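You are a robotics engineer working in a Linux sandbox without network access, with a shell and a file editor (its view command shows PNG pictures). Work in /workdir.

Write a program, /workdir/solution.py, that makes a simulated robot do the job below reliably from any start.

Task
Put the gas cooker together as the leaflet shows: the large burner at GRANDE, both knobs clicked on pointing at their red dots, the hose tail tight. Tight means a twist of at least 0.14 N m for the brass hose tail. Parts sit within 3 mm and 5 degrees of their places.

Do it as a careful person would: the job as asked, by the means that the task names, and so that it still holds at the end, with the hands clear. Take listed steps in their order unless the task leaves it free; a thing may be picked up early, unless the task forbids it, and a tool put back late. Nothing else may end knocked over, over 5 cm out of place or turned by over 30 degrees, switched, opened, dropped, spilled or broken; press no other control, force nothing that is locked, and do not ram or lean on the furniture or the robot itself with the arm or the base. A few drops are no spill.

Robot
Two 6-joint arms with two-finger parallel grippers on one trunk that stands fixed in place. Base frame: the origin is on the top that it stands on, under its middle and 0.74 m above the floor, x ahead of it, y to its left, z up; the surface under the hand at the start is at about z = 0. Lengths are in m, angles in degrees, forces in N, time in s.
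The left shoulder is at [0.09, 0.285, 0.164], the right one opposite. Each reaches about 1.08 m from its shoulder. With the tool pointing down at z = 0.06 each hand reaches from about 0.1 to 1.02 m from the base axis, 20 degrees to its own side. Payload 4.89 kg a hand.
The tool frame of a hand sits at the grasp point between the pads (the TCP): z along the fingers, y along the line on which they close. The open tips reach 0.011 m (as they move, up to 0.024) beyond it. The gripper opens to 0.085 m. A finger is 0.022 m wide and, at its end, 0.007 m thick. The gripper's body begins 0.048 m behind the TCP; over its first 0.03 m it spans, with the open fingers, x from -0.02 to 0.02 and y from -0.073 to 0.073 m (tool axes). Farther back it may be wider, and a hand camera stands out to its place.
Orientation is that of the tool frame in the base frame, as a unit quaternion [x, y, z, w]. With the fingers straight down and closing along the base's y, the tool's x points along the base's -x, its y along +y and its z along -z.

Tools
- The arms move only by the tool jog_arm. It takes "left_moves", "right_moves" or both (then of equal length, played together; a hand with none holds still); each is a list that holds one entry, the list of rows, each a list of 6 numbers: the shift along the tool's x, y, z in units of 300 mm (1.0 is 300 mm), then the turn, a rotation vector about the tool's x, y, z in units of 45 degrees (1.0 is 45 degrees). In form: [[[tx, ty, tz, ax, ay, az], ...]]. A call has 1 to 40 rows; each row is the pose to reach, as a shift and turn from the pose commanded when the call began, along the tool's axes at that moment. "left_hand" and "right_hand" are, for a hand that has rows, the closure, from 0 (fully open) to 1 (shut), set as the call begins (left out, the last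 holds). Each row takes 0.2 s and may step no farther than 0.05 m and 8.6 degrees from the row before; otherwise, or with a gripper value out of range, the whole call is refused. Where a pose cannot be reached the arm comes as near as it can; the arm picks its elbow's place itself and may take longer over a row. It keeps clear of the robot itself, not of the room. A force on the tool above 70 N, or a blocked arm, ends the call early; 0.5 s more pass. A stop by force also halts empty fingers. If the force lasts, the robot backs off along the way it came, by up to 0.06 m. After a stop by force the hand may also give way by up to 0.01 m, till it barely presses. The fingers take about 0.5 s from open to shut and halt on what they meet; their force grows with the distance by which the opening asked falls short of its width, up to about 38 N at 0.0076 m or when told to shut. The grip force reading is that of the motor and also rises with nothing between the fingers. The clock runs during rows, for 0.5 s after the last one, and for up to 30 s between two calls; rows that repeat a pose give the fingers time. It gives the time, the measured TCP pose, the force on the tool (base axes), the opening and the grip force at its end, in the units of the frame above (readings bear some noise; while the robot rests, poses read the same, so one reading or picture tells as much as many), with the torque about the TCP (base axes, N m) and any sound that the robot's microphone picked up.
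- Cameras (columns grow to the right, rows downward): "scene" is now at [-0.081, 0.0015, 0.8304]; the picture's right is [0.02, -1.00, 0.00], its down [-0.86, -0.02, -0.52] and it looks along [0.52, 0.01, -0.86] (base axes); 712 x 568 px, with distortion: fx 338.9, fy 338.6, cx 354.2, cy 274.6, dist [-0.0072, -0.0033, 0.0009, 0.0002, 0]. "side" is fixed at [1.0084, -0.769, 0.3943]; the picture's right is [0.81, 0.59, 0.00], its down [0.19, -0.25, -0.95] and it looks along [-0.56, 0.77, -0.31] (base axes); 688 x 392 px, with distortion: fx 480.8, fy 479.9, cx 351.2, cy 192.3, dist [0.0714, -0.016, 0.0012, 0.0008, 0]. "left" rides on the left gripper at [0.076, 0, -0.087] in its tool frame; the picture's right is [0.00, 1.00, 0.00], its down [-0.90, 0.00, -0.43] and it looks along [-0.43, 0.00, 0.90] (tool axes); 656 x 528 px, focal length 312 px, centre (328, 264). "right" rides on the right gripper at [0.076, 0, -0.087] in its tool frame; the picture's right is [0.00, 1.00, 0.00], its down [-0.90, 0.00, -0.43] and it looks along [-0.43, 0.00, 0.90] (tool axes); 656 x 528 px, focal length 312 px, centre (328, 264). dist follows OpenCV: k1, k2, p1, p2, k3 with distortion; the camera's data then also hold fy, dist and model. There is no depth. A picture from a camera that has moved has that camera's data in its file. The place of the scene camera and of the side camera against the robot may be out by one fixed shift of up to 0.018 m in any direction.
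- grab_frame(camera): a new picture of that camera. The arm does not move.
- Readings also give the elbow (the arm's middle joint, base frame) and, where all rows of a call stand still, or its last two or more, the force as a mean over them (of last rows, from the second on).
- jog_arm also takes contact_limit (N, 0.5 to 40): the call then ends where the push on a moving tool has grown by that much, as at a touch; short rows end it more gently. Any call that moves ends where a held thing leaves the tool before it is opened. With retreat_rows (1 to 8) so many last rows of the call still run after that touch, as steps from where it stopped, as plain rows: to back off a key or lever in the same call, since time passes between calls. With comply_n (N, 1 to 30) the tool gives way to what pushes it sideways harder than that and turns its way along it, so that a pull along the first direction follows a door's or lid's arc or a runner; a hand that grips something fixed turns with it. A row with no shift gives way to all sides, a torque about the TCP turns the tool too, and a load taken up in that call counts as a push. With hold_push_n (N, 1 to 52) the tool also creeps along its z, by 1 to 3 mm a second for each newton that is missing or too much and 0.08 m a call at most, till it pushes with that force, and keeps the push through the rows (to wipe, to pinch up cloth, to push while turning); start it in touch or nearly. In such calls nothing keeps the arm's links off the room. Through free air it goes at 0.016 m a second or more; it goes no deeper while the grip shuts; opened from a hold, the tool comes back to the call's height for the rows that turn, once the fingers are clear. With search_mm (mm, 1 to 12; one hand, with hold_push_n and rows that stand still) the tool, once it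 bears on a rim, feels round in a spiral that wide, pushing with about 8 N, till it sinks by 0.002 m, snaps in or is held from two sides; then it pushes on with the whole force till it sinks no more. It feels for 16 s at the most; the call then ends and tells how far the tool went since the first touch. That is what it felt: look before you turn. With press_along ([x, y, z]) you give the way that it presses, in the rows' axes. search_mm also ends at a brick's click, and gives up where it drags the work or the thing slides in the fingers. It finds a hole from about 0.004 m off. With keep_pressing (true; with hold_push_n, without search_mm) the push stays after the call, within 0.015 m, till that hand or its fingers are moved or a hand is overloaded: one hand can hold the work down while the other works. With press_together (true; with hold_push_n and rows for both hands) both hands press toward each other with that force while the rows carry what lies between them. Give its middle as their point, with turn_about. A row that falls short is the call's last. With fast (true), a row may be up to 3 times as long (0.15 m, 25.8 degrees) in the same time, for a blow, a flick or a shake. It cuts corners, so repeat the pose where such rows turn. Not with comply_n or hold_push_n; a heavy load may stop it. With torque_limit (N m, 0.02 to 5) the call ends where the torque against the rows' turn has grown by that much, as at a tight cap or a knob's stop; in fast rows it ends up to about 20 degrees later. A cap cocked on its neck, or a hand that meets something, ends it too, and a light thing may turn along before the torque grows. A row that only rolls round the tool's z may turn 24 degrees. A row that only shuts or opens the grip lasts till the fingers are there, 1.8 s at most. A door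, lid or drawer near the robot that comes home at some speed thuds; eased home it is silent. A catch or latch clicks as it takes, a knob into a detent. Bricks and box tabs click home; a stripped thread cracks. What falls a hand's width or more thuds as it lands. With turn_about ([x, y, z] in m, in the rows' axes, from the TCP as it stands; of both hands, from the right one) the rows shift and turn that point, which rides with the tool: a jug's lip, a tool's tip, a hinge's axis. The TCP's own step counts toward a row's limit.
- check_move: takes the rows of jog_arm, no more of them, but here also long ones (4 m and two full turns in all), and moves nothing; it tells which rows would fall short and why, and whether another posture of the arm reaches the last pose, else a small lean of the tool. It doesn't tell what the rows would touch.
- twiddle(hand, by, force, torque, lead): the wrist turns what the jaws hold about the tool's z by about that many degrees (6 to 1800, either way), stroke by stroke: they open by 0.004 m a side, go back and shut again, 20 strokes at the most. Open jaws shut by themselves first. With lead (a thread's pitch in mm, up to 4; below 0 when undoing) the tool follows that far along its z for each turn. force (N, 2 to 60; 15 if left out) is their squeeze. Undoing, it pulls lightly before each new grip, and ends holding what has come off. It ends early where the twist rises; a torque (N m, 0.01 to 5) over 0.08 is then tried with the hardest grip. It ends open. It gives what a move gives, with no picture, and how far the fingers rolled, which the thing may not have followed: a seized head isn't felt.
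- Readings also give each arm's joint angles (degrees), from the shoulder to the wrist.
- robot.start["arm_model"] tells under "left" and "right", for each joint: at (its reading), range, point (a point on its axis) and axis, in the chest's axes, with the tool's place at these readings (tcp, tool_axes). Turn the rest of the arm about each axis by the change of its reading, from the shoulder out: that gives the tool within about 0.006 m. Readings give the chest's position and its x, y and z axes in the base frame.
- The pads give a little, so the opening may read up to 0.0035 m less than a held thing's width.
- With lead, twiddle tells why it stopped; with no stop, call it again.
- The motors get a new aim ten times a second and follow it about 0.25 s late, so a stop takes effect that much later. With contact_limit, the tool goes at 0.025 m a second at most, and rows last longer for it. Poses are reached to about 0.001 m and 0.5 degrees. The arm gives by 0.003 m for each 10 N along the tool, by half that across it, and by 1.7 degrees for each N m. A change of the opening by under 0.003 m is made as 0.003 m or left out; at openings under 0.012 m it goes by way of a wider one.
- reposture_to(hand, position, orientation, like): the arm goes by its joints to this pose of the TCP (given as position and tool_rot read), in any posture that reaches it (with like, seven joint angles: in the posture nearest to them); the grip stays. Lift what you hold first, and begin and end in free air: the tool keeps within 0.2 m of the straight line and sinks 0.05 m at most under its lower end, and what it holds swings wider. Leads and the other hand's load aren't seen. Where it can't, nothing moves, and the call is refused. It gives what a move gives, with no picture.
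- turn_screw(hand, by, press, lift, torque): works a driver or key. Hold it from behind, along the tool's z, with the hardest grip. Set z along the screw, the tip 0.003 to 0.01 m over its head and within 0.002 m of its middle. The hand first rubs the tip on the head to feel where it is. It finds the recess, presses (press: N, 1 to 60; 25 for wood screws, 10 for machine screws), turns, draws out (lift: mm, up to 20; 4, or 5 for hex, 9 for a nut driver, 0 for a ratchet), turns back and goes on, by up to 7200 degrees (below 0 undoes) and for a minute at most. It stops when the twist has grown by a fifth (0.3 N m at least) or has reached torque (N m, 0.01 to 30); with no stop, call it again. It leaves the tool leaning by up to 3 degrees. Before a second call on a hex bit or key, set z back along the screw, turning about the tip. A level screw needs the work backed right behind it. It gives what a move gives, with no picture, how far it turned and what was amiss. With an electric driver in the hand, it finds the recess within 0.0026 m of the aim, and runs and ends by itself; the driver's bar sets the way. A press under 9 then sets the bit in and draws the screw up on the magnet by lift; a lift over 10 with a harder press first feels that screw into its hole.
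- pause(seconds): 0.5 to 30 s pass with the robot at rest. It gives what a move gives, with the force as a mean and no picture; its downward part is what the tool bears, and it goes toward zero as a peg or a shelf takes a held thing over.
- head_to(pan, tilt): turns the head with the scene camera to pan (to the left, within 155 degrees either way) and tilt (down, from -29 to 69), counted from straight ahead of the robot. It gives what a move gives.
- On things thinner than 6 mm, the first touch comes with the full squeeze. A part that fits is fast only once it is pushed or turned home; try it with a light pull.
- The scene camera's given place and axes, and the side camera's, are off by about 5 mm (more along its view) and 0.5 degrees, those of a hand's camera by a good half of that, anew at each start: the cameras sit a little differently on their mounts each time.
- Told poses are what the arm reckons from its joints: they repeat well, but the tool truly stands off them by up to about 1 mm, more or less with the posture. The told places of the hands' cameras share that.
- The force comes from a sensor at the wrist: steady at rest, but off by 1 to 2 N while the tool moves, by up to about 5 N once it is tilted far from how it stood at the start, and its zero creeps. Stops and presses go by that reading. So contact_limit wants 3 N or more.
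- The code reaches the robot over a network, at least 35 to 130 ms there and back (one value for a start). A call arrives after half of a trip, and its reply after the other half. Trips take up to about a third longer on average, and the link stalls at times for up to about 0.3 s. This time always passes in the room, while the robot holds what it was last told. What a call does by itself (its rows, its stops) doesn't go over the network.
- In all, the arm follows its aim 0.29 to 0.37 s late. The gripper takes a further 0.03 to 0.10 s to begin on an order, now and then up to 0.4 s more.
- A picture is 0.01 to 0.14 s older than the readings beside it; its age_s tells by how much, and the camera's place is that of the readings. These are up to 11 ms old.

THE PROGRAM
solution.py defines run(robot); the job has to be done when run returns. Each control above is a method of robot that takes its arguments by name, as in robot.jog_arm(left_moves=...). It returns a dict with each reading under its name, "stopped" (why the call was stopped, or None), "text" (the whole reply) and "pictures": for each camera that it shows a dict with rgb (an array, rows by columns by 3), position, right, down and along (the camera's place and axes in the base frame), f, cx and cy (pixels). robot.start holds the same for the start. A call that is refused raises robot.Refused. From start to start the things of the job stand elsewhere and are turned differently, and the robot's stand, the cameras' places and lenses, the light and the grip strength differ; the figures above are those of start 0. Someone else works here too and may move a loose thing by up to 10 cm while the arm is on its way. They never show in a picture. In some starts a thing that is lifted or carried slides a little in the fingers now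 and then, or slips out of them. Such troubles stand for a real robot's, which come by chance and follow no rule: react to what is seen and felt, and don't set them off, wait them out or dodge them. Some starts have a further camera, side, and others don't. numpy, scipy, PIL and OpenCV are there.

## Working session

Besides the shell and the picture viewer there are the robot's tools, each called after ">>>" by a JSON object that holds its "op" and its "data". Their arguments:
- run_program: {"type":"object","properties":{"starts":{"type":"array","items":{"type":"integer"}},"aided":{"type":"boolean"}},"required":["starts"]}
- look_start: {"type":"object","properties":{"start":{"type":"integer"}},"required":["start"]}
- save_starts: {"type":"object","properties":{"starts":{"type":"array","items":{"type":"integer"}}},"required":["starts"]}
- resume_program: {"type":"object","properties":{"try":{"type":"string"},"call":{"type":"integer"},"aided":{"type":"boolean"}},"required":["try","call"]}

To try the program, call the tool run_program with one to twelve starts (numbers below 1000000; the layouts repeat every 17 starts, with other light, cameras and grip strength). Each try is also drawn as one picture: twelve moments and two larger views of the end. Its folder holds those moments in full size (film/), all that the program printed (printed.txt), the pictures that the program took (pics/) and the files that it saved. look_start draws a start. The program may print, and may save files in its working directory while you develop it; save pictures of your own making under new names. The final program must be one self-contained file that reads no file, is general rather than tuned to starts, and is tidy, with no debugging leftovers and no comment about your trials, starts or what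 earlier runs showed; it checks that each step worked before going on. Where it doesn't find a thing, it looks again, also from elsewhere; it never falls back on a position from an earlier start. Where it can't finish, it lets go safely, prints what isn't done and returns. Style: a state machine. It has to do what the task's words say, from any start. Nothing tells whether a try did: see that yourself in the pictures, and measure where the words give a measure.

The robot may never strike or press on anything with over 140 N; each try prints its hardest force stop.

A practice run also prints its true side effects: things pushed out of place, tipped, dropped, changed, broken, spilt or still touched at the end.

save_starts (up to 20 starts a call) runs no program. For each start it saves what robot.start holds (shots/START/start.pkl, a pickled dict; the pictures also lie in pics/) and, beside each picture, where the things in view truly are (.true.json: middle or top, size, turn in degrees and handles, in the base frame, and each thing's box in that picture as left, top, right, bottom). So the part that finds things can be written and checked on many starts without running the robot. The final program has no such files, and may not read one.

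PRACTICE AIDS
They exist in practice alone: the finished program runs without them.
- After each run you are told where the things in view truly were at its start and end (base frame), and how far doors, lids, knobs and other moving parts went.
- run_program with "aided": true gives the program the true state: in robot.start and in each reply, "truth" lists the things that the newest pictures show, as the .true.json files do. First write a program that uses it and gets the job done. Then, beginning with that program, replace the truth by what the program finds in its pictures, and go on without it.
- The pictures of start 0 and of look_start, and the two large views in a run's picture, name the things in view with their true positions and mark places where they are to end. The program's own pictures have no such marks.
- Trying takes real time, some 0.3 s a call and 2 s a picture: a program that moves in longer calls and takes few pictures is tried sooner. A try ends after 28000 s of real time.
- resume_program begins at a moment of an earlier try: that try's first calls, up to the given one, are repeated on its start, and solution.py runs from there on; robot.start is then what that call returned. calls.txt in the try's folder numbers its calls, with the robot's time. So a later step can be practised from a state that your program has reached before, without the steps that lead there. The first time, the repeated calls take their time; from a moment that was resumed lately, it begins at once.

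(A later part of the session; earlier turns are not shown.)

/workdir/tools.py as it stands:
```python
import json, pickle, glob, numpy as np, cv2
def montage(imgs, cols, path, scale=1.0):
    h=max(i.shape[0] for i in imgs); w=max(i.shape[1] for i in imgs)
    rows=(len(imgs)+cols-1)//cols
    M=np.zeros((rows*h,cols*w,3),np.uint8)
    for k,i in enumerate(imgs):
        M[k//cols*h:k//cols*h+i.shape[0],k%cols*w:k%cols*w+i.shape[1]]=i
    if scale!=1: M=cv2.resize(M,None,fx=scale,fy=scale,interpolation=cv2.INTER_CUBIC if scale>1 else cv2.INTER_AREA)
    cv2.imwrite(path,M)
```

```bash
cd /workdir && cat src/4_arms.py src/5_parts.py
```

```text
# ---------------------------------------------------------------- the arms

DOWN = np.diag([-1.0, 1.0, -1.0, 1.0])  # the fingers straight down, closing along y
SHOULDER = np.array([60.0, -420.0, 164.0])  # of the right arm; the left is its mirror image
UPPER_ARM, FOREARM, WRIST_SIDE, WRIST_AHEAD, WRIST_TO_TOOL = 425.0, 392.0, 134.0, 100.0, 242.0
FULL_OPENING = 85.0


def balls(start, end, radius, count):
    return np.c_[np.linspace(start, end, count), np.full(count, radius)]


def housing_balls():
    """The drum at the foot of the upper arm, which swings forward when the arm turns outward."""
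    return np.array([(62 * np.cos(angle), side, 62 * np.sin(angle), 6)
                     for angle in np.radians(range(0, 360, 15)) for side in (142, 172, 202)])


LINK_BALLS = [
    housing_balls(),
    np.r_[balls((0, 138, 90), (0, 138, UPPER_ARM), 58, 8), balls((0, 0, UPPER_ARM), (0, 140, UPPER_ARM), 68, 3)],
    balls((0, 7, 60), (0, 7, FOREARM), 48, 8),
    np.r_[balls((0, 50, 0), (0, WRIST_SIDE, 0), 52, 3), balls((-20, WRIST_SIDE, 0), (100, WRIST_SIDE, 0), 52, 3)],
    np.r_[balls((0, 0, -270), (0, 0, -125), 46, 5), balls((50, 0, -108), (82, 0, -100), 28, 2)],
]


@functools.cache
def gripper_skin(opening):
    """Points on the pads, and points on the rest of the gripper."""
    boxes = gripper_boxes(opening)
    return np.vstack([box.skin(5.5) for box in boxes[:2]]), np.vstack([box.skin(16) for box in boxes[2:]])


class Trouble(Exception):
    """A step did not go as planned."""


class Dropped(Trouble):
    """The held part left the fingers."""


class Hand:
    """One arm with its gripper and camera.

    A posture is (pan, lift, elbow, pitch, swing, roll), as the right arm would take it.
    """

    def __init__(self, link, name):
        self.link, self.name = link, name
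        self.side = 1 if name == "left" else -1
        self.mirror = np.diag([1.0, -self.side, 1.0, 1.0])
        self.shoulder = carried(self.mirror, SHOULDER)
        self.camera = Camera()
        self.rest = shift(330, 250 * self.side, 600) @ DOWN

    @property
    def tool(self):
        pose = shift(*np.multiply(self.link.reading[self.name + "_position"], 1000))
        pose[:3, :3] = Rotation.from_quat(self.link.reading[self.name + "_tool_rot"]).as_matrix()
        return pose

    @property
    def opening(self):
        return float(np.clip(1000 * self.link.reading[self.name + "_width"], 0, FULL_OPENING))

    def posture(self, tool, spare=5.0):
        """The posture for a pose of the tool, or None where there is none with so many degrees to spare."""
        tool = self.mirror @ tool @ self.mirror
        x, y, z = tool[:3, 3] - WRIST_TO_TOOL * tool[:3, 2] - SHOULDER
        if np.hypot(x, y) < WRIST_SIDE + 10:
            return None
        pan = np.degrees(np.arctan2(y, x) - np.arcsin(WRIST_SIDE / np.hypot(x, y)))
        pitch, swing, roll = Rotation.from_matrix((turn(z=-pan) @ tool @ DOWN)[:3, :3]).as_euler("YXZ", degrees=True)
        ahead = np.sqrt(x * x + y * y - WRIST_SIDE ** 2) - WRIST_AHEAD * np.cos(np.radians(pitch))
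        up = z + WRIST_AHEAD * np.sin(np.radians(pitch))
        reach = np.hypot(ahead, up)
        if not 150 + 3 * spare < reach < min(812 - 2 * spare, 816.9) or abs(roll) > 176 - spare or abs(swing) > 75 - spare:
            return None
        elbow = np.arccos((reach ** 2 - UPPER_ARM ** 2 - FOREARM ** 2) / (2 * UPPER_ARM * FOREARM))
        lift = np.arctan2(ahead, up) - np.arctan2(FOREARM * np.sin(elbow), UPPER_ARM + FOREARM * np.cos(elbow))
        return np.array([pan, np.degrees(lift), np.degrees(elbow), pitch, swing, roll])

    def frames(self, posture):
        """The poses of the housing, upper arm, forearm, wrist and tool, before they are mirrored."""
        pan, lift, elbow, pitch, swing, roll = posture
        housing = shift(*SHOULDER) @ turn(z=pan)
        upper = housing @ turn(y=lift)
        fore = upper @ shift(z=UPPER_ARM) @ turn(y=elbow)
        wrist = fore @ shift(z=FOREARM) @ turn(y=pitch - lift - elbow)
        tool = wrist @ shift(WRIST_AHEAD, WRIST_SIDE) @ turn(x=swing) @ turn(z=roll) @ DOWN @ shift(z=WRIST_TO_TOOL)
        return housing, upper, fore, wrist, tool

    def tool_at(self, posture):
        return self.mirror @ self.frames(posture)[-1] @ self.mirror

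    def body(self, posture):
        """Balls (place and radius) that cover the arm and the camera."""
        return np.vstack([np.c_[carried(self.mirror @ pose, link[:, :3]), link[:, 3]]
                          for pose, link in zip(self.frames(posture), LINK_BALLS)])

    def look(self):
        picture = self.link.robot.grab_frame(camera=self.name)["pictures"][self.name]
        return View(picture, self.camera, self.tool, self.opening)

    def jog(self, rows, opening=None, **options):
        """Plays rows (shift and turn from the present pose). Tells whether a touch ended them."""
        options[self.name + "_moves"] = [(np.array(rows) / [300, 300, 300, 45, 45, 45]).tolist()]
        if opening is not None:
            options[self.name + "_hand"] = float(np.clip(1 - opening / FULL_OPENING, 0, 1))
        reply = self.link.call("jog_arm", **options)
        stopped = reply["stopped"] or ""
        if "left the tool" in stopped:
            raise Dropped(stopped)
        feeling = options.keys() & {"contact_limit", "hold_push_n", "torque_limit"}
        if (stopped and not feeling) or "out of reach" in reply["text"]:
            raise Trouble(stopped or "a pose was out of reach")
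        return bool(stopped)

    def follow(self, path, opening=None, stride=45.0, **options):
        """Goes through a close series of poses in as few rows as will do. Tells whether a touch ended it."""
        done = 0
        while done < len(path):
            start, rows = self.tool, [np.zeros(6)]
            ahead = [step_between(start, pose) for pose in path[done:]]
            for row, following in zip(ahead, ahead[1:] + [None]):
                done += 1
                if following is None or norm((following - rows[-1])[:3]) > stride or norm((following - rows[-1])[3:]) > 8.2:
                    rows.append(row)
                    if len(rows) > 36 or norm(row[3:]) > 150:
                        break
            settling = [] if options else rows[-1:]
            if self.jog(rows[1:] + settling, opening, **options):
                return True
        return False

    def straight(self, goal, opening=None, stride=45.0, **options):
        return self.follow(line(self.tool, goal, min(stride, 8)) or [goal], opening, stride, **options)

    def settle(self, goal, opening=None, stride=45.0, tolerance=1.2):
        """Goes straight to a pose unless it is there already, and once more if it falls short."""
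        for _ in range(2):
            if norm(step_between(self.tool, goal)) > tolerance or abs((opening or self.opening) - self.opening) > 3:
                self.straight(goal, opening, stride)

    def grip(self, opening):
        self.jog(np.zeros((3, 6)), opening)

    def press(self, force, rows=5, **options):
        """Pushes straight down with a force."""
        self.jog(np.zeros((rows, 6)), hold_push_n=force, press_along=(-self.tool[2, :3]).tolist(), **options)


class Link:
    """The robot, with its newest readings and the sounds that it has heard."""

    def __init__(self, robot):
        self.robot, self.reading, self.sounds = robot, robot.start, []

    def call(self, control, **arguments):
        try:
            self.reading = getattr(self.robot, control)(**arguments)
        except self.robot.Refused as refusal:
            raise Trouble(f"the robot refused: {refusal}") from refusal
        self.sounds += [line for line in self.reading["text"].split("\n") if line.startswith("heard")]
        return self.reading


# ---------------------------------------------------------------- the parts and how they are taken

LEANS = (0, 8, -8, 15, -15, 22, -22, 30, -30)
ALL_ROUND = range(0, 360, 15)


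@dataclass(eq=False)
class Grip:
    pose: np.ndarray  # of the tool, in the part's frame
    width: float
    opening: float
    cost: float
    typical: bool  # one of the few that stand for all in rough planning


def grips(width, heights, azimuths=ALL_ROUND, offsets=((0, 0),), leans=LEANS):
    """Ways to take a part, the plainest first: the finger tips at a height, leaning about the closing line."""
    ways = []
    for height, azimuth, offset, lean, gap in itertools.product(heights, azimuths, offsets, leans, (16, 9)):
        pose = turn(z=azimuth) @ shift(*offset, height) @ DOWN @ turn(y=lean) @ shift(z=-tip_reach(width))
        cost = (lean / 10) ** 2 + 1.5 * abs(height - heights[0]) + 2 * (gap < 16)
        typical = (height, gap, azimuth % 45) == (heights[0], 16, 0) and abs(lean) in (0, 15)
        ways.append(Grip(pose, width, width + gap, cost, typical))
    return sorted(ways, key=lambda way: way.cost)


@dataclass(eq=False)
class Part(Thing):
    name: str = ""
    side: int = CHICO
    seat: np.ndarray = None  # its place, in the cooker's frame
    entry: float = 0.0  # how far above its place it can first touch
    grips: list = None
    base: "Part" = None  # the part that it is set into, if that is not the cooker
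    stage: np.ndarray = None  # a spot on the cooker where it is to be set down for the time being
    fitted: bool = False
    attempts: int = 0
    failed_grips: list = field(default_factory=list)

    @property
    def target(self):
        return self.seat if self.stage is None else self.stage

    @property
    def middle(self):
        return carried(self.pose, self.shape.edges[:, :3].mean(0))


def leaflet_steps():
    """The parts in the order of the leaflet, a list for each of its steps."""
    dishes, heads, rings, caps, supports, knobs = [], [], [], [], [], []
    for side, size in ((GRANDE, "large"), (CHICO, "small")):
        r = BURNER_RADIUS[side]

        def part(name, shape, place, height, entry, ways, base=None):
            return Part(shape, None, name.format(size), side, shift(*place[side], height), entry, ways, base)

        dishes.append(part("the {} burner's drip dish", DISH, SOCKET, 66, 8,
                           grips(4.3, (5.5, 7, 8.5), offsets=((0, 49.9), (0, -49.9)))))
        heads.append(part("the {} burner head", HEAD[side], SOCKET, 67, 7, grips(2 * r, (11, 14))))
        rings.append(part("the {} flame ring", RING[side], SOCKET, 84, 6, grips(2 * r, (7, 9)), heads[-1]))
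        caps.append(part("the {} burner cap", CAP[side], SOCKET, 93, 6,
                         grips(2 * r + 2, (4.5, 6, 7.5, 9)), rings[-1]))
        supports.append(part("the {} burner's pan support", SUPPORT, SOCKET, 66, 41,
                             grips(5, (44, 46.5), range(45, 360, 90), ((41, 0), (-41, 0)))))
        knobs.append(part("the {} burner's knob", KNOB, SPINDLE, 68, 11.5,
                          grips(12, (12.3,), (90, -90), leans=(0, 8, -8))))
    tail = Part(TAIL, None, "the hose tail", CHICO, shift(*INLET, 68), 10, grips(22.8, (3.5, 6), leans=(0,)))
    return [dishes, heads[::-1], rings, caps[::-1], supports, knobs, [tail]]


def attitudes(shape, fineness=1):
    """The upright attitudes to try for a shape whose turn is unknown."""
    spacing = 360 if not shape.period else np.degrees(6 / shape.size) / fineness
    return [turn(z=yaw) for yaw in np.arange(0, shape.period or 1, spacing)]
```

```bash
cd /workdir && cat src/6_scene.py src/3_vision.py
```

```text
# ---------------------------------------------------------------- what stands where

FLAT = (10, 10, 0.01, 0.01, 0.01, 3)  # the slack of a thing that stands on the table
CLOSE = (4, 2.5, 1.5)  # the spans for fitting a thing whose pose is nearly known
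STAGES = ((0, 70), (0, -25), (140, -75), (-140, -75))  # free spots on the cooker's plate
PAD_MARGIN, BODY_MARGIN, ARM_MARGIN = 4.0, 10.0, 25.0


def crowding(gaps, margin):
    """A cost for the least of some gaps: 0 from the margin on, 16 at a touch."""
    return 16 * max(0.0, 1 - gaps.min() / margin) ** 2


class Scene:
    """The things on the table, as far as they have been found."""

    def __init__(self):
        self.cooker, self.leaflet = Thing(COOKER), Thing(LEAFLET)
        self.trays = {side: Thing(TRAY) for side in (-1, 1)}
        self.parts = [part for parts in leaflet_steps() for part in parts]
        self.mistaken = []

    def known(self):
        things = [ROOM, self.cooker, self.leaflet, *self.trays.values(), *self.parts]
        return [thing for thing in things if thing.pose is not None]

    def missing(self):
        return [part for part in self.parts if part.pose is None]

    def gaps(self, points, without=None, reach=15.0):
        """How far each point is from the nearest thing, where that is less than reach."""
        gaps = points[:, 2].copy()
        for thing in self.known():
            near = norm(points - thing.pose[:3, 3], axis=1) < thing.shape.size + reach
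            if thing is not without and near.any():
                gaps[near] = np.minimum(gaps[near], thing.distance(points[near]))
        return gaps

    def places(self, middle, radius, spacing):
        """Where a loose part could stand near a point: on the table, in a tray or on the cooker."""
        places = grid((middle[0] - radius, middle[0] + radius), (middle[1] - radius, middle[1] + radius), [3], spacing)
        places = places[norm(places[:, :2] - middle[:2], axis=1) <= radius]
        on_plate = (np.abs(carried(inv(self.cooker.pose), places)[:, :2]) < (180, 110)).all(1)
        places[on_plate, 2] = PLATE_TOP + 1
        return places

    def seat_of(self, part):
        return self.cooker.pose @ part.target

    def misfit(self, part):
        """How far a part is off its place: sideways, in height, in tilt and in turn."""
        off = inv(self.cooker.pose @ part.target) @ part.pose
        twist = wrapped(yaw_of(off), part.shape.period) if part.shape.period else 0.0
        return np.array([norm(off[:2, 3]), off[2, 3], tilt_of(off), twist])

    def free_stage(self, part):
        """The nearest spot on the cooker's plate with room for a part."""
        def awkwardness(stage):
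            spot = self.cooker.pose @ stage
            rooms = [apart(spot, other.pose) - other.shape.size for other in self.parts
                     if other is not part and other.pose is not None]
            return max(0, 70 - min(rooms)) + abs(spot[1, 3]) / 30 + abs(spot[0, 3] - 480) / 30

        return min((shift(*spot, PLATE_TOP) for spot in STAGES), key=awkwardness)

    def in_the_way(self, slide):
        """The things that the leaflet would meet if it slid so far along y."""
        rim = carried(self.leaflet.pose, np.vstack([frame((-193, 0), (-210, 210), z, 8)[:, :3] for z in (2, 9)]))
        swept = np.vstack([rim + (0, y, 0) for y in np.linspace(0, slide, int(abs(slide) / 10) + 2)])
        return [thing for thing in self.known() if thing is not self.leaflet
                and thing.distance(swept).min() < min(thing.distance(rim).min() - 1, 22 if isinstance(thing, Part) else 4)]

    # -- finding things in pictures

    def find_cooker(self, view):
        if view.camera.white is None:
            plate = view.pixels(carried(inv(view.pose), grid((400, 600), (-200, 200), [PLATE_TOP], 8)))
            colours = sampled(view.image, plate[None])[0]
            view.camera.white = np.median(colours[colours[:, 2] >= np.percentile(colours[:, 2], 65)], axis=0)
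        found = scan(COOKER, view, grid((320, 700), (-320, 320), [0], 8), attitudes(COOKER, 0.4), 8)
        guesses = [Thing(COOKER, pose @ turn(z=flip)) for pose in found for flip in (0, 180)]
        score, best = best_fit(guesses, [view], FLAT, self.fitted(), (10, 6, 3))
        if score > 0.3:
            self.move_cooker(best.pose)
        return score > 0.3

    def fitted(self):
        return [part for part in self.parts if part.fitted]

    def move_cooker(self, pose):
        for part in self.fitted():
            part.pose = pose @ inv(self.cooker.pose) @ part.pose
        self.cooker.pose = pose

    def follow_cooker(self, views):
        """Brings the cooker's pose up to date from close pictures. Tells whether it is still about there."""
        others = [thing for thing in self.known() if thing is not self.cooker]
        if sum(len(view.edges_seen(self.cooker, others)) for view in views) < 1.5 * FEWEST_EDGES:
            return True
        score, cooker = best_fit([Thing(COOKER, self.cooker.pose)], views, (1.5, 1.5, 0.01, 0.01, 0.01, 0.2), others, CLOSE)
        if score > 0.25:
            self.move_cooker(cooker.pose)
        return score > 0.25

    def sits(self, part, views, limits=(2.2, 2.2, 3.5, 3.5)):
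        """Measures a part at its place. Tells whether it is there, within the limits of each misfit."""
        others = [thing for thing in self.known() if thing is not part]
        seat = self.seat_of(part)
        guesses = [Thing(part.shape, pose) for pose in (part.pose, seat @ turn(z=yaw_of(inv(seat) @ part.pose)))]
        score, best = best_fit(guesses, views, (1.5, 1.5, 1.5, 3, 3, 3 if part.shape.period else 0.01), others, CLOSE)
        if score > 0.25:
            part.pose = best.pose
        leeway = (2, 0, 0, 0) if part.shape in (KNOB, TAIL) else 0
        return score > 0.25 and (np.abs(self.misfit(part)) < np.add(limits, leeway)).all()

    def find_fixture(self, thing, view, places, turns):
        """Finds the leaflet or a tray; one that the picture doesn't show well is left as it was."""
        guesses = [Thing(thing.shape, pose) for pose in scan(thing.shape, view, places, turns, 6)]
        score, best = best_fit(guesses, [view], FLAT, [self.cooker], (8, 5, 3))
        if score > 0.4:
            thing.pose = best.pose
        return score > 0.4

    def find_leaflet(self, view):
        turns = [turn(z=yaw) for yaw in range(-36, 37, 3)]
        return self.find_fixture(self.leaflet, view, grid((160, 420), (-220, 220), [0], 6), turns)

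    def find_tray(self, side, view):
        places = grid((330, 640), sorted((120 * side, 600 * side)), [0], 6)
        self.find_fixture(self.trays[side], view, places, attitudes(TRAY, 0.6))

    def is_taken(self, thing, by_other_than=None):
        """Whether a sighting is really something else that is known to be there."""
        others = [(part.shape, part.middle) for part in self.parts if part.pose is not None and part is not by_other_than]
        others += [(shape, place) for shape, place in self.mistaken if shape is thing.shape]
        middle = carried(thing.pose, thing.shape.edges[:, :3].mean(0))
        buried = self.cooker.distance(carried(thing.pose, np.array([[0.0, 0.0, 12.0]])))[0] < -1
        return buried or any(norm(middle - place) < 0.6 * min(shape.size, thing.shape.size, 30) + 8
                             for shape, place in others)

    def sightings(self, shape, view, places, turns, spacing, count):
        """Likely poses of a shape in one picture, with their scores."""
        others = [thing for thing in self.known() if thing.shape is not shape]
        slack = (3, 3, 2, 3, 3, 8 if shape.period else 0.01)
        return [best_fit([Thing(shape, pose)], [view], slack, others, (3, 1.5))
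                for pose in scan(shape, view, places, turns, spacing, count)]

    def find_missing(self, view, middle, radius):
        places = self.places(middle, radius, 3)
        sightings = [sighting for shape in {part.shape for part in self.missing()}
                     for sighting in self.sightings(shape, view, places, attitudes(shape), 3, 4)]
        for score, thing in sorted(sightings, key=lambda sighting: -sighting[0]):
            takers = [part for part in self.missing() if part.shape is thing.shape]
            if takers and score > (0.25 if thing.shape is TAIL else 0.52) and not self.is_taken(thing):
                takers[0].pose = thing.pose

    def sort_pairs(self):
        """Gives each burner the dish, support and knob that were laid out with its head."""
        large_head = next(part for part in self.parts if part.shape is HEAD[GRANDE])
        for shape in (DISH, SUPPORT, KNOB):
            pair = sorted((part for part in self.parts if part.shape is shape), key=lambda part: part.side)
            poses = sorted((part.pose for part in pair), key=lambda pose: apart(pose, large_head.pose))
            for part, pose in zip(pair, poses):
                part.pose = pose

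    def sight(self, part, view):
        """Finds a part in a close picture: where it was, else round about. Tells whether it is there."""
        x, y, z = part.pose[:3, 3]
        near = grid((x - 9, x + 9), (y - 9, y + 9), [z], 1), [shift(-x, -y, -z) @ part.pose], 1, 1
        wide = self.places(np.array([x, y]), 140, 2), attitudes(part.shape, 1.5), 2, 3
        for search in (near, wide):
            for score, thing in sorted(self.sightings(part.shape, view, *search), key=lambda sighting: -sighting[0]):
                if score > 0.4 and (search is near or not self.is_taken(thing, part)):
                    part.pose = thing.pose
                    return True
        return False

    def measure(self, part, views):
        """Fits a part, tilt and all, to close pictures from different sides. Gives the score."""
        middle = part.shape.edges[:, :3].mean(0)
        tilts = [np.eye(4)] + [turn(*(12 * axis)) for axis in dots(1, 0, 6)]
        guesses = [Thing(part.shape, part.pose @ shift(*middle) @ tilt @ shift(*-middle)) for tilt in tilts]
        others = [thing for thing in self.known() if thing is not part]
        slack = (3, 3, 3, 8, 8, 5 if part.shape.period else 0.01)
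        score, best = best_fit(guesses, views, slack, others, CLOSE)
        part.pose = best.pose
        return score

    def review(self, view, but):
        """Forgets where loose parts lay that the picture should show and doesn't."""
        for part in self.parts:
            others = [thing for thing in self.known() if thing is not part]
            if (part is not but and not part.fitted and part.pose is not None and apart(part.pose, but.pose) < 170
                    and len(view.edges_seen(part, others)) > 0.4 * len(part.shape.edges)
                    and best_fit([Thing(part.shape, part.pose)], [view], (3, 3, 2, 3, 3, 5), others, (6, 3, 1.5))[0] < 0.15):
                part.pose = None


# ---------------------------------------------------------------- seeing

# Lower and upper limits of a colour's log brightness, log red / green and log blue / green,
# all against the white of the cooker.
COLOURS = {
    "white": ((-0.7, -0.12, -0.18), (0.6, 0.12, 0.22)),
    "bright": ((-0.8, -0.15, -0.2), (0.6, 0.15, 0.3)),
    "steel": ((-1.1, -0.12, -0.05), (0.4, 0.14, 0.3)),
    "black": ((-4.0, -0.2, -0.1), (-1.1, 0.25, 0.4)),
    "brass": ((-1.8, -0.1, -3.0), (0.2, 0.5, -0.7)),
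    "teal": ((-1.8, -2.0, -0.1), (0.1, -0.3, 0.4)),
}
COLOUR_SOFTNESS = (0.3, 0.1, 0.15)
FEWEST_EDGES = 40
SIGHT_STEPS = np.geomspace(1.2, 330, 56)


def sampled(image, pixels, interpolation=cv2.INTER_LINEAR):
    """The image's values at an (n, m, 2) array of pixel places."""
    pixels = np.ascontiguousarray(pixels, np.float32)
    return np.concatenate([cv2.remap(image, pixels[first:first + 30000], None, interpolation,
                                     borderMode=cv2.BORDER_REPLICATE)
                           for first in range(0, len(pixels), 30000)])


@dataclass
class Camera:
    """What is learnt about a hand's camera: how it sits off its told place, and how it shows white."""
    mount: np.ndarray = field(default_factory=lambda: np.eye(4))
    white: np.ndarray = None


class View:
    """One picture of a hand's camera, with the tool's pose and the gripper's opening at that time."""

    def __init__(self, picture, camera, tool, opening):
        self.camera, self.tool = camera, tool
        self.gripper = Thing(Shape(gripper_boxes(opening)), tool)
        self.image = np.asarray(picture["rgb"], np.float32)
        self.focal, self.middle = float(picture["f"]), np.array([picture["cx"], picture["cy"]], np.float32)
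        self.told = shift(*np.multiply(picture["position"], 1000))
        axes = np.transpose([picture["right"], picture["down"], picture["along"]])
        self.told[:3, :3] = Rotation.from_matrix(axes).as_matrix()
        self.maps = {}

    @property
    def pose(self):
        return self.told @ self.camera.mount

    def pixels(self, local):
        """The pixel places of points given in the camera's frame."""
        return local[..., :2] / np.maximum(local[..., 2:], 1) * self.focal + self.middle

    def across(self, local, directions):
        """The unit normals in the picture of edges given in the camera's frame."""
        along = directions[..., :2] * local[..., 2:] - local[..., :2] * directions[..., 2:]
        return along[..., ::-1] * np.float32([-1, 1]) / (np.hypot(along[..., :1], along[..., 1:]) + 1e-6)

    def within(self, pixels):
        height, width = self.image.shape[:2]
        u, v = pixels[..., 0], pixels[..., 1]
        return (u > 4) & (u < width - 5) & (v > 4) & (v < height - 5)

    def sees(self, points, thing, others=()):
        """Which of a thing's points are in the picture, hidden neither by itself, the gripper nor others."""
        eye = self.pose[:3, 3]
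        seen = self.within(self.pixels(carried(inv(self.pose), points)))
        length = norm(eye - points, axis=1)[:, None]
        sight = points[:, None] + (eye - points)[:, None] * np.minimum(SIGHT_STEPS / length, 1)[..., None]
        seen &= thing.distance(sight).min(1) > -0.3
        seen &= self.gripper.distance(sight).min(1) > 1.0
        for other in others:
            if other is not thing and apart(other.pose, thing.pose) < other.shape.size + thing.shape.size + 60:
                seen &= other.distance(sight).min(1) > -0.3
        return seen

    def edges_seen(self, thing, others):
        """Those of a thing's edges, in its own frame, that the picture should show."""
        points = carried(thing.pose, thing.shape.edges[:, :3])
        away = points - self.pose[:3, 3]
        faint = thing.shape.rounded & (thing.distance(points + 10 * away / norm(away, axis=1)[:, None]) < -0.5)
        return thing.shape.edges[self.sees(points, thing, others) & ~faint]

    def edge_map(self, blur):
        """Per pixel the doubled angle of the edge there, as a vector of length 0 (no edge) to 1."""
        if blur not in self.maps:
            smooth = cv2.GaussianBlur(np.sqrt(self.image + 8), (0, 0), blur)
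            du, dv = (cv2.Sobel(smooth, cv2.CV_32F, *order) * (blur / 8) for order in ((1, 0), (0, 1)))
            uu, vv, uv = (du * du).sum(2), (dv * dv).sum(2), (du * dv).sum(2)
            self.maps[blur] = np.dstack([uu - vv, 2 * uv]) / (uu + vv + 0.12)[..., None]
        return self.maps[blur]

    def colour_map(self, colour):
        """Per pixel how well it suits a colour, from 0 to 1."""
        if colour not in self.maps:
            ratio = np.log((self.image + 4) / (self.camera.white + 4))
            tone = np.dstack([ratio[..., 1], ratio[..., 0] - ratio[..., 1], ratio[..., 2] - ratio[..., 1]])
            off = (tone - np.clip(tone, *COLOURS[colour])) / COLOUR_SOFTNESS
            self.maps[colour] = np.exp(-(off ** 2).sum(2)).astype(np.float32)
        return self.maps[colour]

    def edge_fit(self, local, directions, blur):
        normal = self.across(local, directions)
        doubled = sampled(self.edge_map(blur), self.pixels(local))
        u, v = normal[..., 0], normal[..., 1]
        return doubled[..., 0] * (u * u - v * v) + doubled[..., 1] * 2 * u * v

    def find_edges(self, edges, span):
        """Seeks each edge within span pixels across it. Gives its place, its normal and a weight."""
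        local = moved(inv(self.pose), edges)
        expected, normal = self.pixels(local[:, :3]), self.across(local[:, :3], local[:, 3:])
        offsets = np.arange(-span - 1, span + 1.01, 0.5)
        line = expected[:, None] + normal[:, None] * offsets[:, None]
        along = (normal[:, ::-1] * (-1, 1))[:, None]
        profile = sum(sampled(self.image, line + k * along, cv2.INTER_CUBIC) for k in (-1, 0, 1)) / 3
        slope = norm(profile[:, 2:] - profile[:, :-2], axis=2)
        before, here, after, offsets = slope[:, :-2], slope[:, 1:-1], slope[:, 2:], offsets[2:-2]
        merit = ((here > before) & (here >= after)) * np.sqrt(here) * np.exp(-(offsets / span) ** 2)
        best = np.arange(len(edges)), merit.argmax(1)
        before, here, after = before[best], here[best], after[best]
        offset = offsets[best[1]] + 0.25 * (before - after) / np.minimum(before - 2 * here + after, -1e-3)
        weight = (merit[best] > 0) * np.clip((here - 4) / 16, 0, 1)
        return expected + normal * np.clip(offset, -span, span)[:, None], normal, weight


def colour_scores(shape, view, attitude, places):
    """How well the picture's colours suit the shape, turned by attitude, at each of the places."""
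    inward = inv(view.pose)
    origins = carried(inward, places).astype(np.float32)[:, None]
    score = 0
    for colour, points in shape.spots:
        pixels = view.pixels(origins + (points @ (inward @ attitude)[:3, :3].T).astype(np.float32))
        score = score + (sampled(view.colour_map(colour), pixels) * view.within(pixels)).mean(1)
    return score / len(shape.spots)


def edge_scores(edges, view, attitude, places, blur):
    """How well the picture shows the edges, turned by attitude, at each of the places."""
    inward = inv(view.pose)
    edges = (edges.reshape(-1, 3) @ (inward @ attitude)[:3, :3].T).reshape(-1, 6).astype(np.float32)
    local = carried(inward, places).astype(np.float32)[:, None] + edges[:, :3]
    return (view.edge_fit(local, edges[:, 3:], blur) * view.within(view.pixels(local))).mean(1)


def grid(x, y, heights, spacing):
    axes = [np.arange(low, high + spacing / 2, spacing) for low, high in (x, y)]
    return np.stack(np.meshgrid(*axes, heights), -1).reshape(-1, 3)


def scan(shape, view, places, attitudes, spacing, count=1):
    """The best distinct poses of a shape among all pairs of places (so far apart) and attitudes."""
    blur = float(np.clip(np.round(0.6 * spacing * view.focal / norm(view.pose[:3, 3] - places.mean(0))), 1, 4))
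    edges = shape.edges[::max(1, len(shape.edges) // 90)]
    colour = np.array([colour_scores(shape, view, attitude, places) for attitude in attitudes])
    least = max(0.15, np.sort(colour, axis=None)[-min(colour.size, 6000 * count)])
    score = np.zeros_like(colour)
    for k, attitude in enumerate(attitudes):
        kept = colour[k] >= least
        if kept.any():
            score[k, kept] = np.sqrt(colour[k, kept]) * edge_scores(edges, view, attitude, places[kept], blur)
    poses = []
    while len(poses) < count and score.max() > 0:
        k, n = np.unravel_index(score.argmax(), score.shape)
        poses.append(shift(*places[n]) @ attitudes[k])
        score[:, norm(places[:, :2] - places[n, :2], axis=1) < 0.6 * shape.size] = 0
    return poses


def match(thing, views, others=()):
    """How well the pictures show the thing at its pose, by its edges and colours, from 0 to 1."""
    fits, suits = [], [[] for _ in thing.shape.spots]
    for view in views:
        local = moved(inv(view.pose) @ thing.pose, view.edges_seen(thing, others))[None]
        fits += list(view.edge_fit(local[..., :3], local[..., 3:], 1.0)[0]) if local.size else []
        for suit, (colour, points) in zip(suits, thing.shape.spots):
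            points = carried(thing.pose, points)
            pixels = view.pixels(carried(inv(view.pose), points))[None]
            suit += list(sampled(view.colour_map(colour), pixels)[0, view.sees(points, thing, others)])
    if len(fits) < min(0.15 * len(thing.shape.edges), FEWEST_EDGES) or not any(suits):
        return 0.0
    return max(np.mean(fits), 0) * np.mean([np.mean(suit) for suit in suits if suit])


def refine(thing, views, slack, others=(), spans=(4, 2.5, 1.5), axes=None, mount_slack=None):
    """Moves a thing till its edges lie on those in the pictures.

    slack tells how far it is likely to be off, as a shift and a turn in the given axes, or else its own.
    With mount_slack, the mount of the camera that took the pictures is fitted along with it.
    """
    camera, first_pose, first_mount = views[0].camera, thing.pose, views[0].camera.mount
    scale = np.r_[slack, [] if mount_slack is None else mount_slack]
    state = np.zeros(len(scale))
    axes = first_pose if axes is None else axes
    in_axes = inv(axes) @ first_pose

    def adopt(values):
        thing.pose = axes @ step((values * scale)[:6]) @ in_axes
        if mount_slack is not None:
            camera.mount = first_mount @ step((values * scale)[6:])

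    def misses(values):
        adopt(values)
        return np.concatenate([((view.pixels(carried(inv(view.pose) @ thing.pose, points)) - found) * normal).sum(1)
                               for view, points, found, normal, _ in marks])

    shown = [(view, view.edges_seen(thing, others)) for view in views]
    shown = [(view, seen) for view, seen in shown if len(seen)]
    for span in np.repeat(spans, 2) if shown else ():
        marks = [(view, seen[:, :3], *view.find_edges(moved(thing.pose, seen), span)) for view, seen in shown]
        weight, miss = np.concatenate([mark[-1] for mark in marks]), misses(state)
        slopes = np.transpose([(misses(state + 0.01 * unit) - miss) / 0.01 for unit in np.eye(len(state))])
        change = np.zeros(len(state))
        for _ in range(4):
            trust = slopes.T * (0.5 * weight / (1 + ((miss + slopes @ change) / (0.35 * span)) ** 2))
            change = -np.linalg.solve(trust @ slopes + np.eye(len(state)), trust @ miss + state)
        state = state + change
        adopt(state)


def best_fit(guesses, views, slack, others, spans, axes=None):
    """Refines each guess at a thing's pose. Gives the best one's score, and that guess."""
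    for guess in guesses:
        refine(guess, views, slack, others, spans, axes)
    return max(((match(guess, views, others), guess) for guess in guesses), key=lambda fit: fit[0], default=(0.0, None))
```

```bash
cd /workdir && cat t8.py t10.py devwrap.py dev.py; tail -30 runs/018_start0/log.txt | cut -c1-220
```

```text
from dev import *
class R: pass
r=R(); r.start=pickle.load(open('shots/0/start.pkl','rb'))
a=Assembly(r)
for h in a.pilot.hands.values():
    q=h.posture(h.tool); print(q,r.start[h.name+'_joint angles'],step_between(h.tool,h.tool_at(q)),h.posture(h.rest))
NAMES={DISH:'dish',SUPPORT:'support',KNOB:'knob',TAIL:'tail',HEAD[-1]:'large burner head',HEAD[1]:'small burner head',RING[-1]:'large brass',RING[1]:'small brass',CAP[-1]:'large black',CAP[1]:'small black'}
def setup(k):
    a=Assembly(r); s=a.scene; tr=truth(k); P=lambda t,z:shift(t['centre'][0]*1000,t['centre'][1]*1000,z)@turn(z=t['yaw'])
    s.cooker.pose=P([t for t in tr if 'body' in t['name']][0],0)@shift(y=-17); s.leaflet.pose=pickle.load(open(f'shots/{k}/leaflet.pkl','rb'))
    for t in tr:
        if 'tray' in t['name']: s.trays[int(np.sign(t['centre'][1]))].pose=P(t,0)@turn(z=90)
    for p in s.parts:
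        t=sorted([t for t in tr if NAMES[p.shape] in t['name']],key=lambda t:-p.side*t['centre'][1])[0]
        p.pose=P(t,(t['centre'][2]-t['size'][2]/2)*1000)
    return a
import sys
for k in map(int,sys.argv[1:]):
    a=setup(k); out=f'{k}:'; t0=time.time()
    for p in a.scene.parts:
        rd=dict(r.start); a.link.reading=rd
        for h in a.pilot.hands.values(): rd[h.name+'_position']=h.rest[:3,3]/1000; rd[h.name+'_tool_rot']=[0,1,0,0]
        a.pilot.hand=a.pilot.hands['left' if p.pose[1,3]>0 else 'right']
        c,g=a.pilot.choose_grip(p,0.005)
        out+=f" {p.name.split()[-1][:4]}{a.hand.name[0]} {c:.0f}"+(f"/{tilt_of(g.pose@DOWN):.0f}" if g and tilt_of(g.pose@DOWN)>1 else '')
        p.pose=a.scene.seat_of(p); p.fitted=True
    print(out,round(time.time()-t0))
exec(open('t8.py').read().split("import sys")[0].replace("print(q,r.start","0 and print(q,r.start"))
import sys
for k in map(int,sys.argv[1:]):
    a=setup(k); out=f'{k}:'; t0=time.time(); a.leaflet_home=a.scene.leaflet.pose[1,3]
    rd=dict(r.start); a.link.reading=rd
    for h in a.pilot.hands.values(): rd[h.name+'_position']=h.rest[:3,3]/1000; rd[h.name+'_tool_rot']=[0,1,0,0]
    for _ in range(25):
        s=a.next()
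        if s is State.LEAVE: break
        if s is State.INSPECT: a.inspected=True; continue
        if s is State.SLIDE:
            h,g=a.pilot.choose_leaflet_grip(a.slide_by); out+=f' SLIDE{a.slide_by:.0f}{h.name[0]}@{g[1,3]:.0f}'; a.scene.leaflet.pose=shift(y=a.slide_by)@a.scene.leaflet.pose; a.slides+=1; continue
        p=a.part; c,g=a.pilot.choose_grip(p,0.005)
        if c>5 or p.stage is not None: out+=f" {'STAGE ' if p.stage is not None else ''}{p.name.split()[-1][:4]}{a.hand.name[0]} {c:.0f}"+(f"/{tilt_of(g.pose@DOWN):.0f}" if g and tilt_of(g.pose@DOWN)>1 else '')
        p.pose=a.scene.seat_of(p); p.fitted,p.stage=p.stage is None,None
    print(out,'|',round(time.time()-t0))

# ---- development wrapper
import pickle, time
np.set_printoptions(precision=1, suppress=True, linewidth=200)
def _show(T): return "None" if T is None else f"({T[0,3]:.1f},{T[1,3]:.1f},{T[2,3]:.1f}) y{yaw_of(T):.1f} t{tilt_of(T):.1f}"
_LOG=open('log.txt','w'); _N=[0]; _SH=[]; _T0=time.process_time()
def _log(*a): print(*a,file=_LOG,flush=True)
_call=Link.call
def _c(self,control,**a):
    _N[0]+=1
    try: r=_call(self,control,**a)
    except Trouble as t: _log('   REFUSED',t); raise
    h='left' if 'left_moves' in a or a.get('hand')=='left' else 'right'
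    extra={k:v for k,v in a.items() if not k.endswith('_moves') and k not in('press_along','hand')}
    ex=[l for l in r['text'].split('\n') if not l.startswith(('left_','right_','chest','head pan','t:','left joints','right joints','hardest','stops so'))]
    _log(f"   #{_N[0]} t{r['t']:.0f} {control[:3]} {h[0]} n{len(a.get(h+'_moves',[[]])[0])}",{k:round(v,2) for k,v in extra.items()} or '',np.array(r[h+'_position'])*1000,'F',r[h+'_force'],'Tz',r[h+'_wrist_torque'][2],'w',round(r[h+'_width']*1000,1),'pan',r[h+'_joint angles'][0],'j7',r[h+'_joint angles'][6],ex or '')
    return r
Link.call=_c
_look=Hand.look
def _l(self):
    _N[0]+=1; v=_look(self); _SH.append(dict(n=_N[0],hand=self.name,told=v.told,tool=v.tool,opening=self.opening,mount=self.camera.mount,white=self.camera.white,focal=v.focal,middle=v.middle,state=_ST[0],png=cv2.imencode('.png',np.uint8(v.image))[1],things=[(getattr(t,'name',''),t.pose) for t in _A[0].scene.known()]))
    _log(f"   #{_N[0]} look {len(_SH)-1}"); return v
Hand.look=_l
_bf=best_fit
def best_fit(guesses,views,slack,others,spans,axes=None):
    first=guesses[0].pose if guesses else None
    s,b=_bf(guesses,views,slack,others,spans,axes)
    if b is not None and (_ST[0].split()[0]!='SURVEY' or b.shape in(COOKER,LEAFLET,TRAY)): _log(f"     fit {'cooker' if b.shape is COOKER else ''} {s:.2f} v{len(views)}",_show(b.pose),'moved',step_between(first,b.pose) if axes is None else ('in axes',step_between(axes,b.pose@inv(first)@axes)))
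    return s,b
_cg=Pilot.choose_grip
def _g(self,part,haste):
    t=time.process_time(); c,g=_cg(self,part,haste)
    if g: _log(f"     grip cost {c:.1f} own {g.cost:.1f} lean {tilt_of(g.pose@DOWN):.0f} yaw {yaw_of(part.pose@g.pose@DOWN):.0f} open {g.opening:.0f} cpu {time.process_time()-t:.1f}")
    return c,g
Pilot.choose_grip=_g
_ST=['']; _A=[None]
def _wrap(name):
    f=getattr(Assembly,name)
    def g(self):
        _ST[0]=name.upper()+' '+(self.part.name if self.part else ''); _log(_ST[0],f'cpu {time.process_time()-_T0:.0f}')
        try: r=f(self)
        except Trouble as t: _log('  TROUBLE',t); raise
        if name=='survey':
            for t in self.scene.known(): _log('  ',getattr(t,'name',''),_show(t.pose))
            for h in self.pilot.hands.values(): _log('  mount',np.round(step_between(np.eye(4),h.camera.mount),2).tolist(),h.camera.white)
        if name=='inspect': _log('  inspected',[(p.name.split()[-1],np.round(self.scene.misfit(p),1).tolist()) for p in self.scene.parts if p.fitted])
        if name in('check','set','click','screw'): _log('  misfit',self.scene.misfit(self.part))
        return r
    setattr(Assembly,name,g)
for _s in State:
    if _s is not State.END: _wrap(_s.name.lower())
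def run(robot):
    a=_A[0]=Assembly(robot)
    DEVHOOK(a)
    try: a.run()
    finally:
        pickle.dump(_SH,open('views.pkl','wb')); _log('END cpu',time.process_time()-_T0,[l for l in a.link.reading['text'].split('\n') if l.startswith(('hardest','stops so'))])
        for p in a.scene.parts:
            if p.fitted: _log('  final',p.name,a.scene.misfit(p))
def DEVHOOK(a): pass
import glob, pickle, json, time
exec(''.join(open(f).read() for f in sorted(glob.glob('/workdir/src/[0-9]_*.py'))))
from tools import montage
np.set_printoptions(precision=2,suppress=True,linewidth=200)
def toolpose(r,h):
    T=shift(*np.multiply(r[h+'_position'],1000)); T[:3,:3]=Rotation.from_quat(r[h+'_tool_rot']).as_matrix(); return T
def mkview(s,cams):
    h=s['hand']; return View(s['pic'],cams[h],toolpose(s['read'],h),s['read'][h+'_width']*1000)
def show(T): return f"({T[0,3]:.1f},{T[1,3]:.1f},{T[2,3]:.1f}) yaw {yaw_of(T):.1f} tilt {tilt_of(T):.1f}"
def overlay(v,things,P=None,half=None,size=380,others=(),gamma=0.7,draw=True):
    if P is None: P=carried(things[0].pose,things[0].shape.edges[:,:3].mean(0))
    u=v.pixels(carried(inv(v.pose),np.array(P,float)))
    if half is None: half=np.abs(v.pixels(carried(inv(v.pose)@things[0].pose,things[0].shape.edges[:,:3]))-u).max()*1.15
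    sc=size/2/half; M=np.array([[sc,0,(half-u[0])*sc],[0,sc,(half-u[1])*sc]],float)
    im=cv2.warpAffine(np.uint8(255*(v.image[:,:,::-1]/255)**gamma),M,(size,size),flags=cv2.INTER_CUBIC)
    for t in things if draw else ():
        E=carried(t.pose,t.shape.edges[:,:3]); E=E[v.sees(E,t,others)]
        for q in v.pixels(carried(inv(v.pose),E)): cv2.circle(im,tuple(np.round((M@np.r_[q,1])*16).astype(int).tolist()),14,(0,0,255),-1,cv2.LINE_AA,4)
    return im
def truth(k):
    out={}
    for f in glob.glob(f'/workdir/shots/{k%17}/pics/*.true.json'):
        for t in json.load(open(f))['things']: out[(t['name'],tuple(t['centre']))]=t
    return list(out.values())
def loadviews(run):
    out=[]
    for s in pickle.load(open(glob.glob(f'/workdir/runs/{run}/views.pkl')[0],'rb')):
        v=View.__new__(View); v.camera=Camera(s['mount'],s['white']); v.tool=s['tool']; v.gripper=Thing(Shape(gripper_boxes(s['opening'])),s['tool'])
        v.image=cv2.imdecode(s['png'],1).astype(np.float32); v.focal=s['focal']; v.middle=s['middle']; v.told=s['told']; v.maps={}; v.rec=s; v.opening=s['opening']; out.append(v)
    return out
SHAPES={p.name:p.shape for p in Scene().parts}
def thingsof(v):
    un=[ROOM.shape,COOKER,LEAFLET,TRAY,TRAY]; out={}
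    for i,(n,T) in enumerate(v.rec['things']):
        if n: out[n]=Thing(SHAPES[n],T)
        else: out[['trunk','cooker','leaflet','trayR','trayL'][i]]=Thing(un[i],T)
    return out
def full(v,things=(),gamma=0.7):
    im=np.uint8(255*(v.image[:,:,::-1]/255)**gamma).copy()
    for t in things:
        E=carried(t.pose,t.shape.edges[:,:3]); E=E[v.sees(E,t,things)]
        for q in v.pixels(carried(inv(v.pose),E)): cv2.circle(im,tuple(np.round(q*16).astype(int).tolist()),12,(0,0,255),-1,cv2.LINE_AA,4)
    return im
  TROUBLE there is no free way to a pose
RECOVER the large burner's drip dish cpu 18
NEXT the large burner's drip dish cpu 18
SLIDE the large burner's drip dish cpu 19
  TROUBLE there is no free way to a pose
RECOVER the large burner's drip dish cpu 20
NEXT the large burner's drip dish cpu 20
SLIDE the large burner's drip dish cpu 20
  TROUBLE there is no free way to a pose
RECOVER the large burner's drip dish cpu 21
NEXT the large burner's drip dish cpu 21
SLIDE the large burner's drip dish cpu 22
  TROUBLE there is no free way to a pose
RECOVER the large burner's drip dish cpu 23
NEXT the large burner's drip dish cpu 23
SLIDE the large burner's drip dish cpu 24
  TROUBLE there is no free way to a pose
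RECOVER the large burner's drip dish cpu 25
NEXT the large burner's drip dish cpu 25
SLIDE the large burner's drip dish cpu 26
  TROUBLE there is no free way to a pose
RECOVER the large burner's drip dish cpu 27
NEXT the large burner's drip dish cpu 27
SLIDE the large burner's drip dish cpu 28
  TROUBLE there is no free way to a pose
RECOVER the large burner's drip dish cpu 29
LEAVE the large burner's drip dish cpu 29
   #55 t117 jog l n15 {'left_hand': 0.0} [332.4 248.3 601.9] F [1.0, -0.2, 0.0] Tz 0.01 w 85.3 pan 7.8 j7 7.8 
   #56 t118 jog l n2  [330.6 250.1 599.7] F [0.3, -0.3, 0.0] Tz 0.01 w 85.3 pan 7.1 j7 7.1 
END cpu 28.574679721000003 []
```

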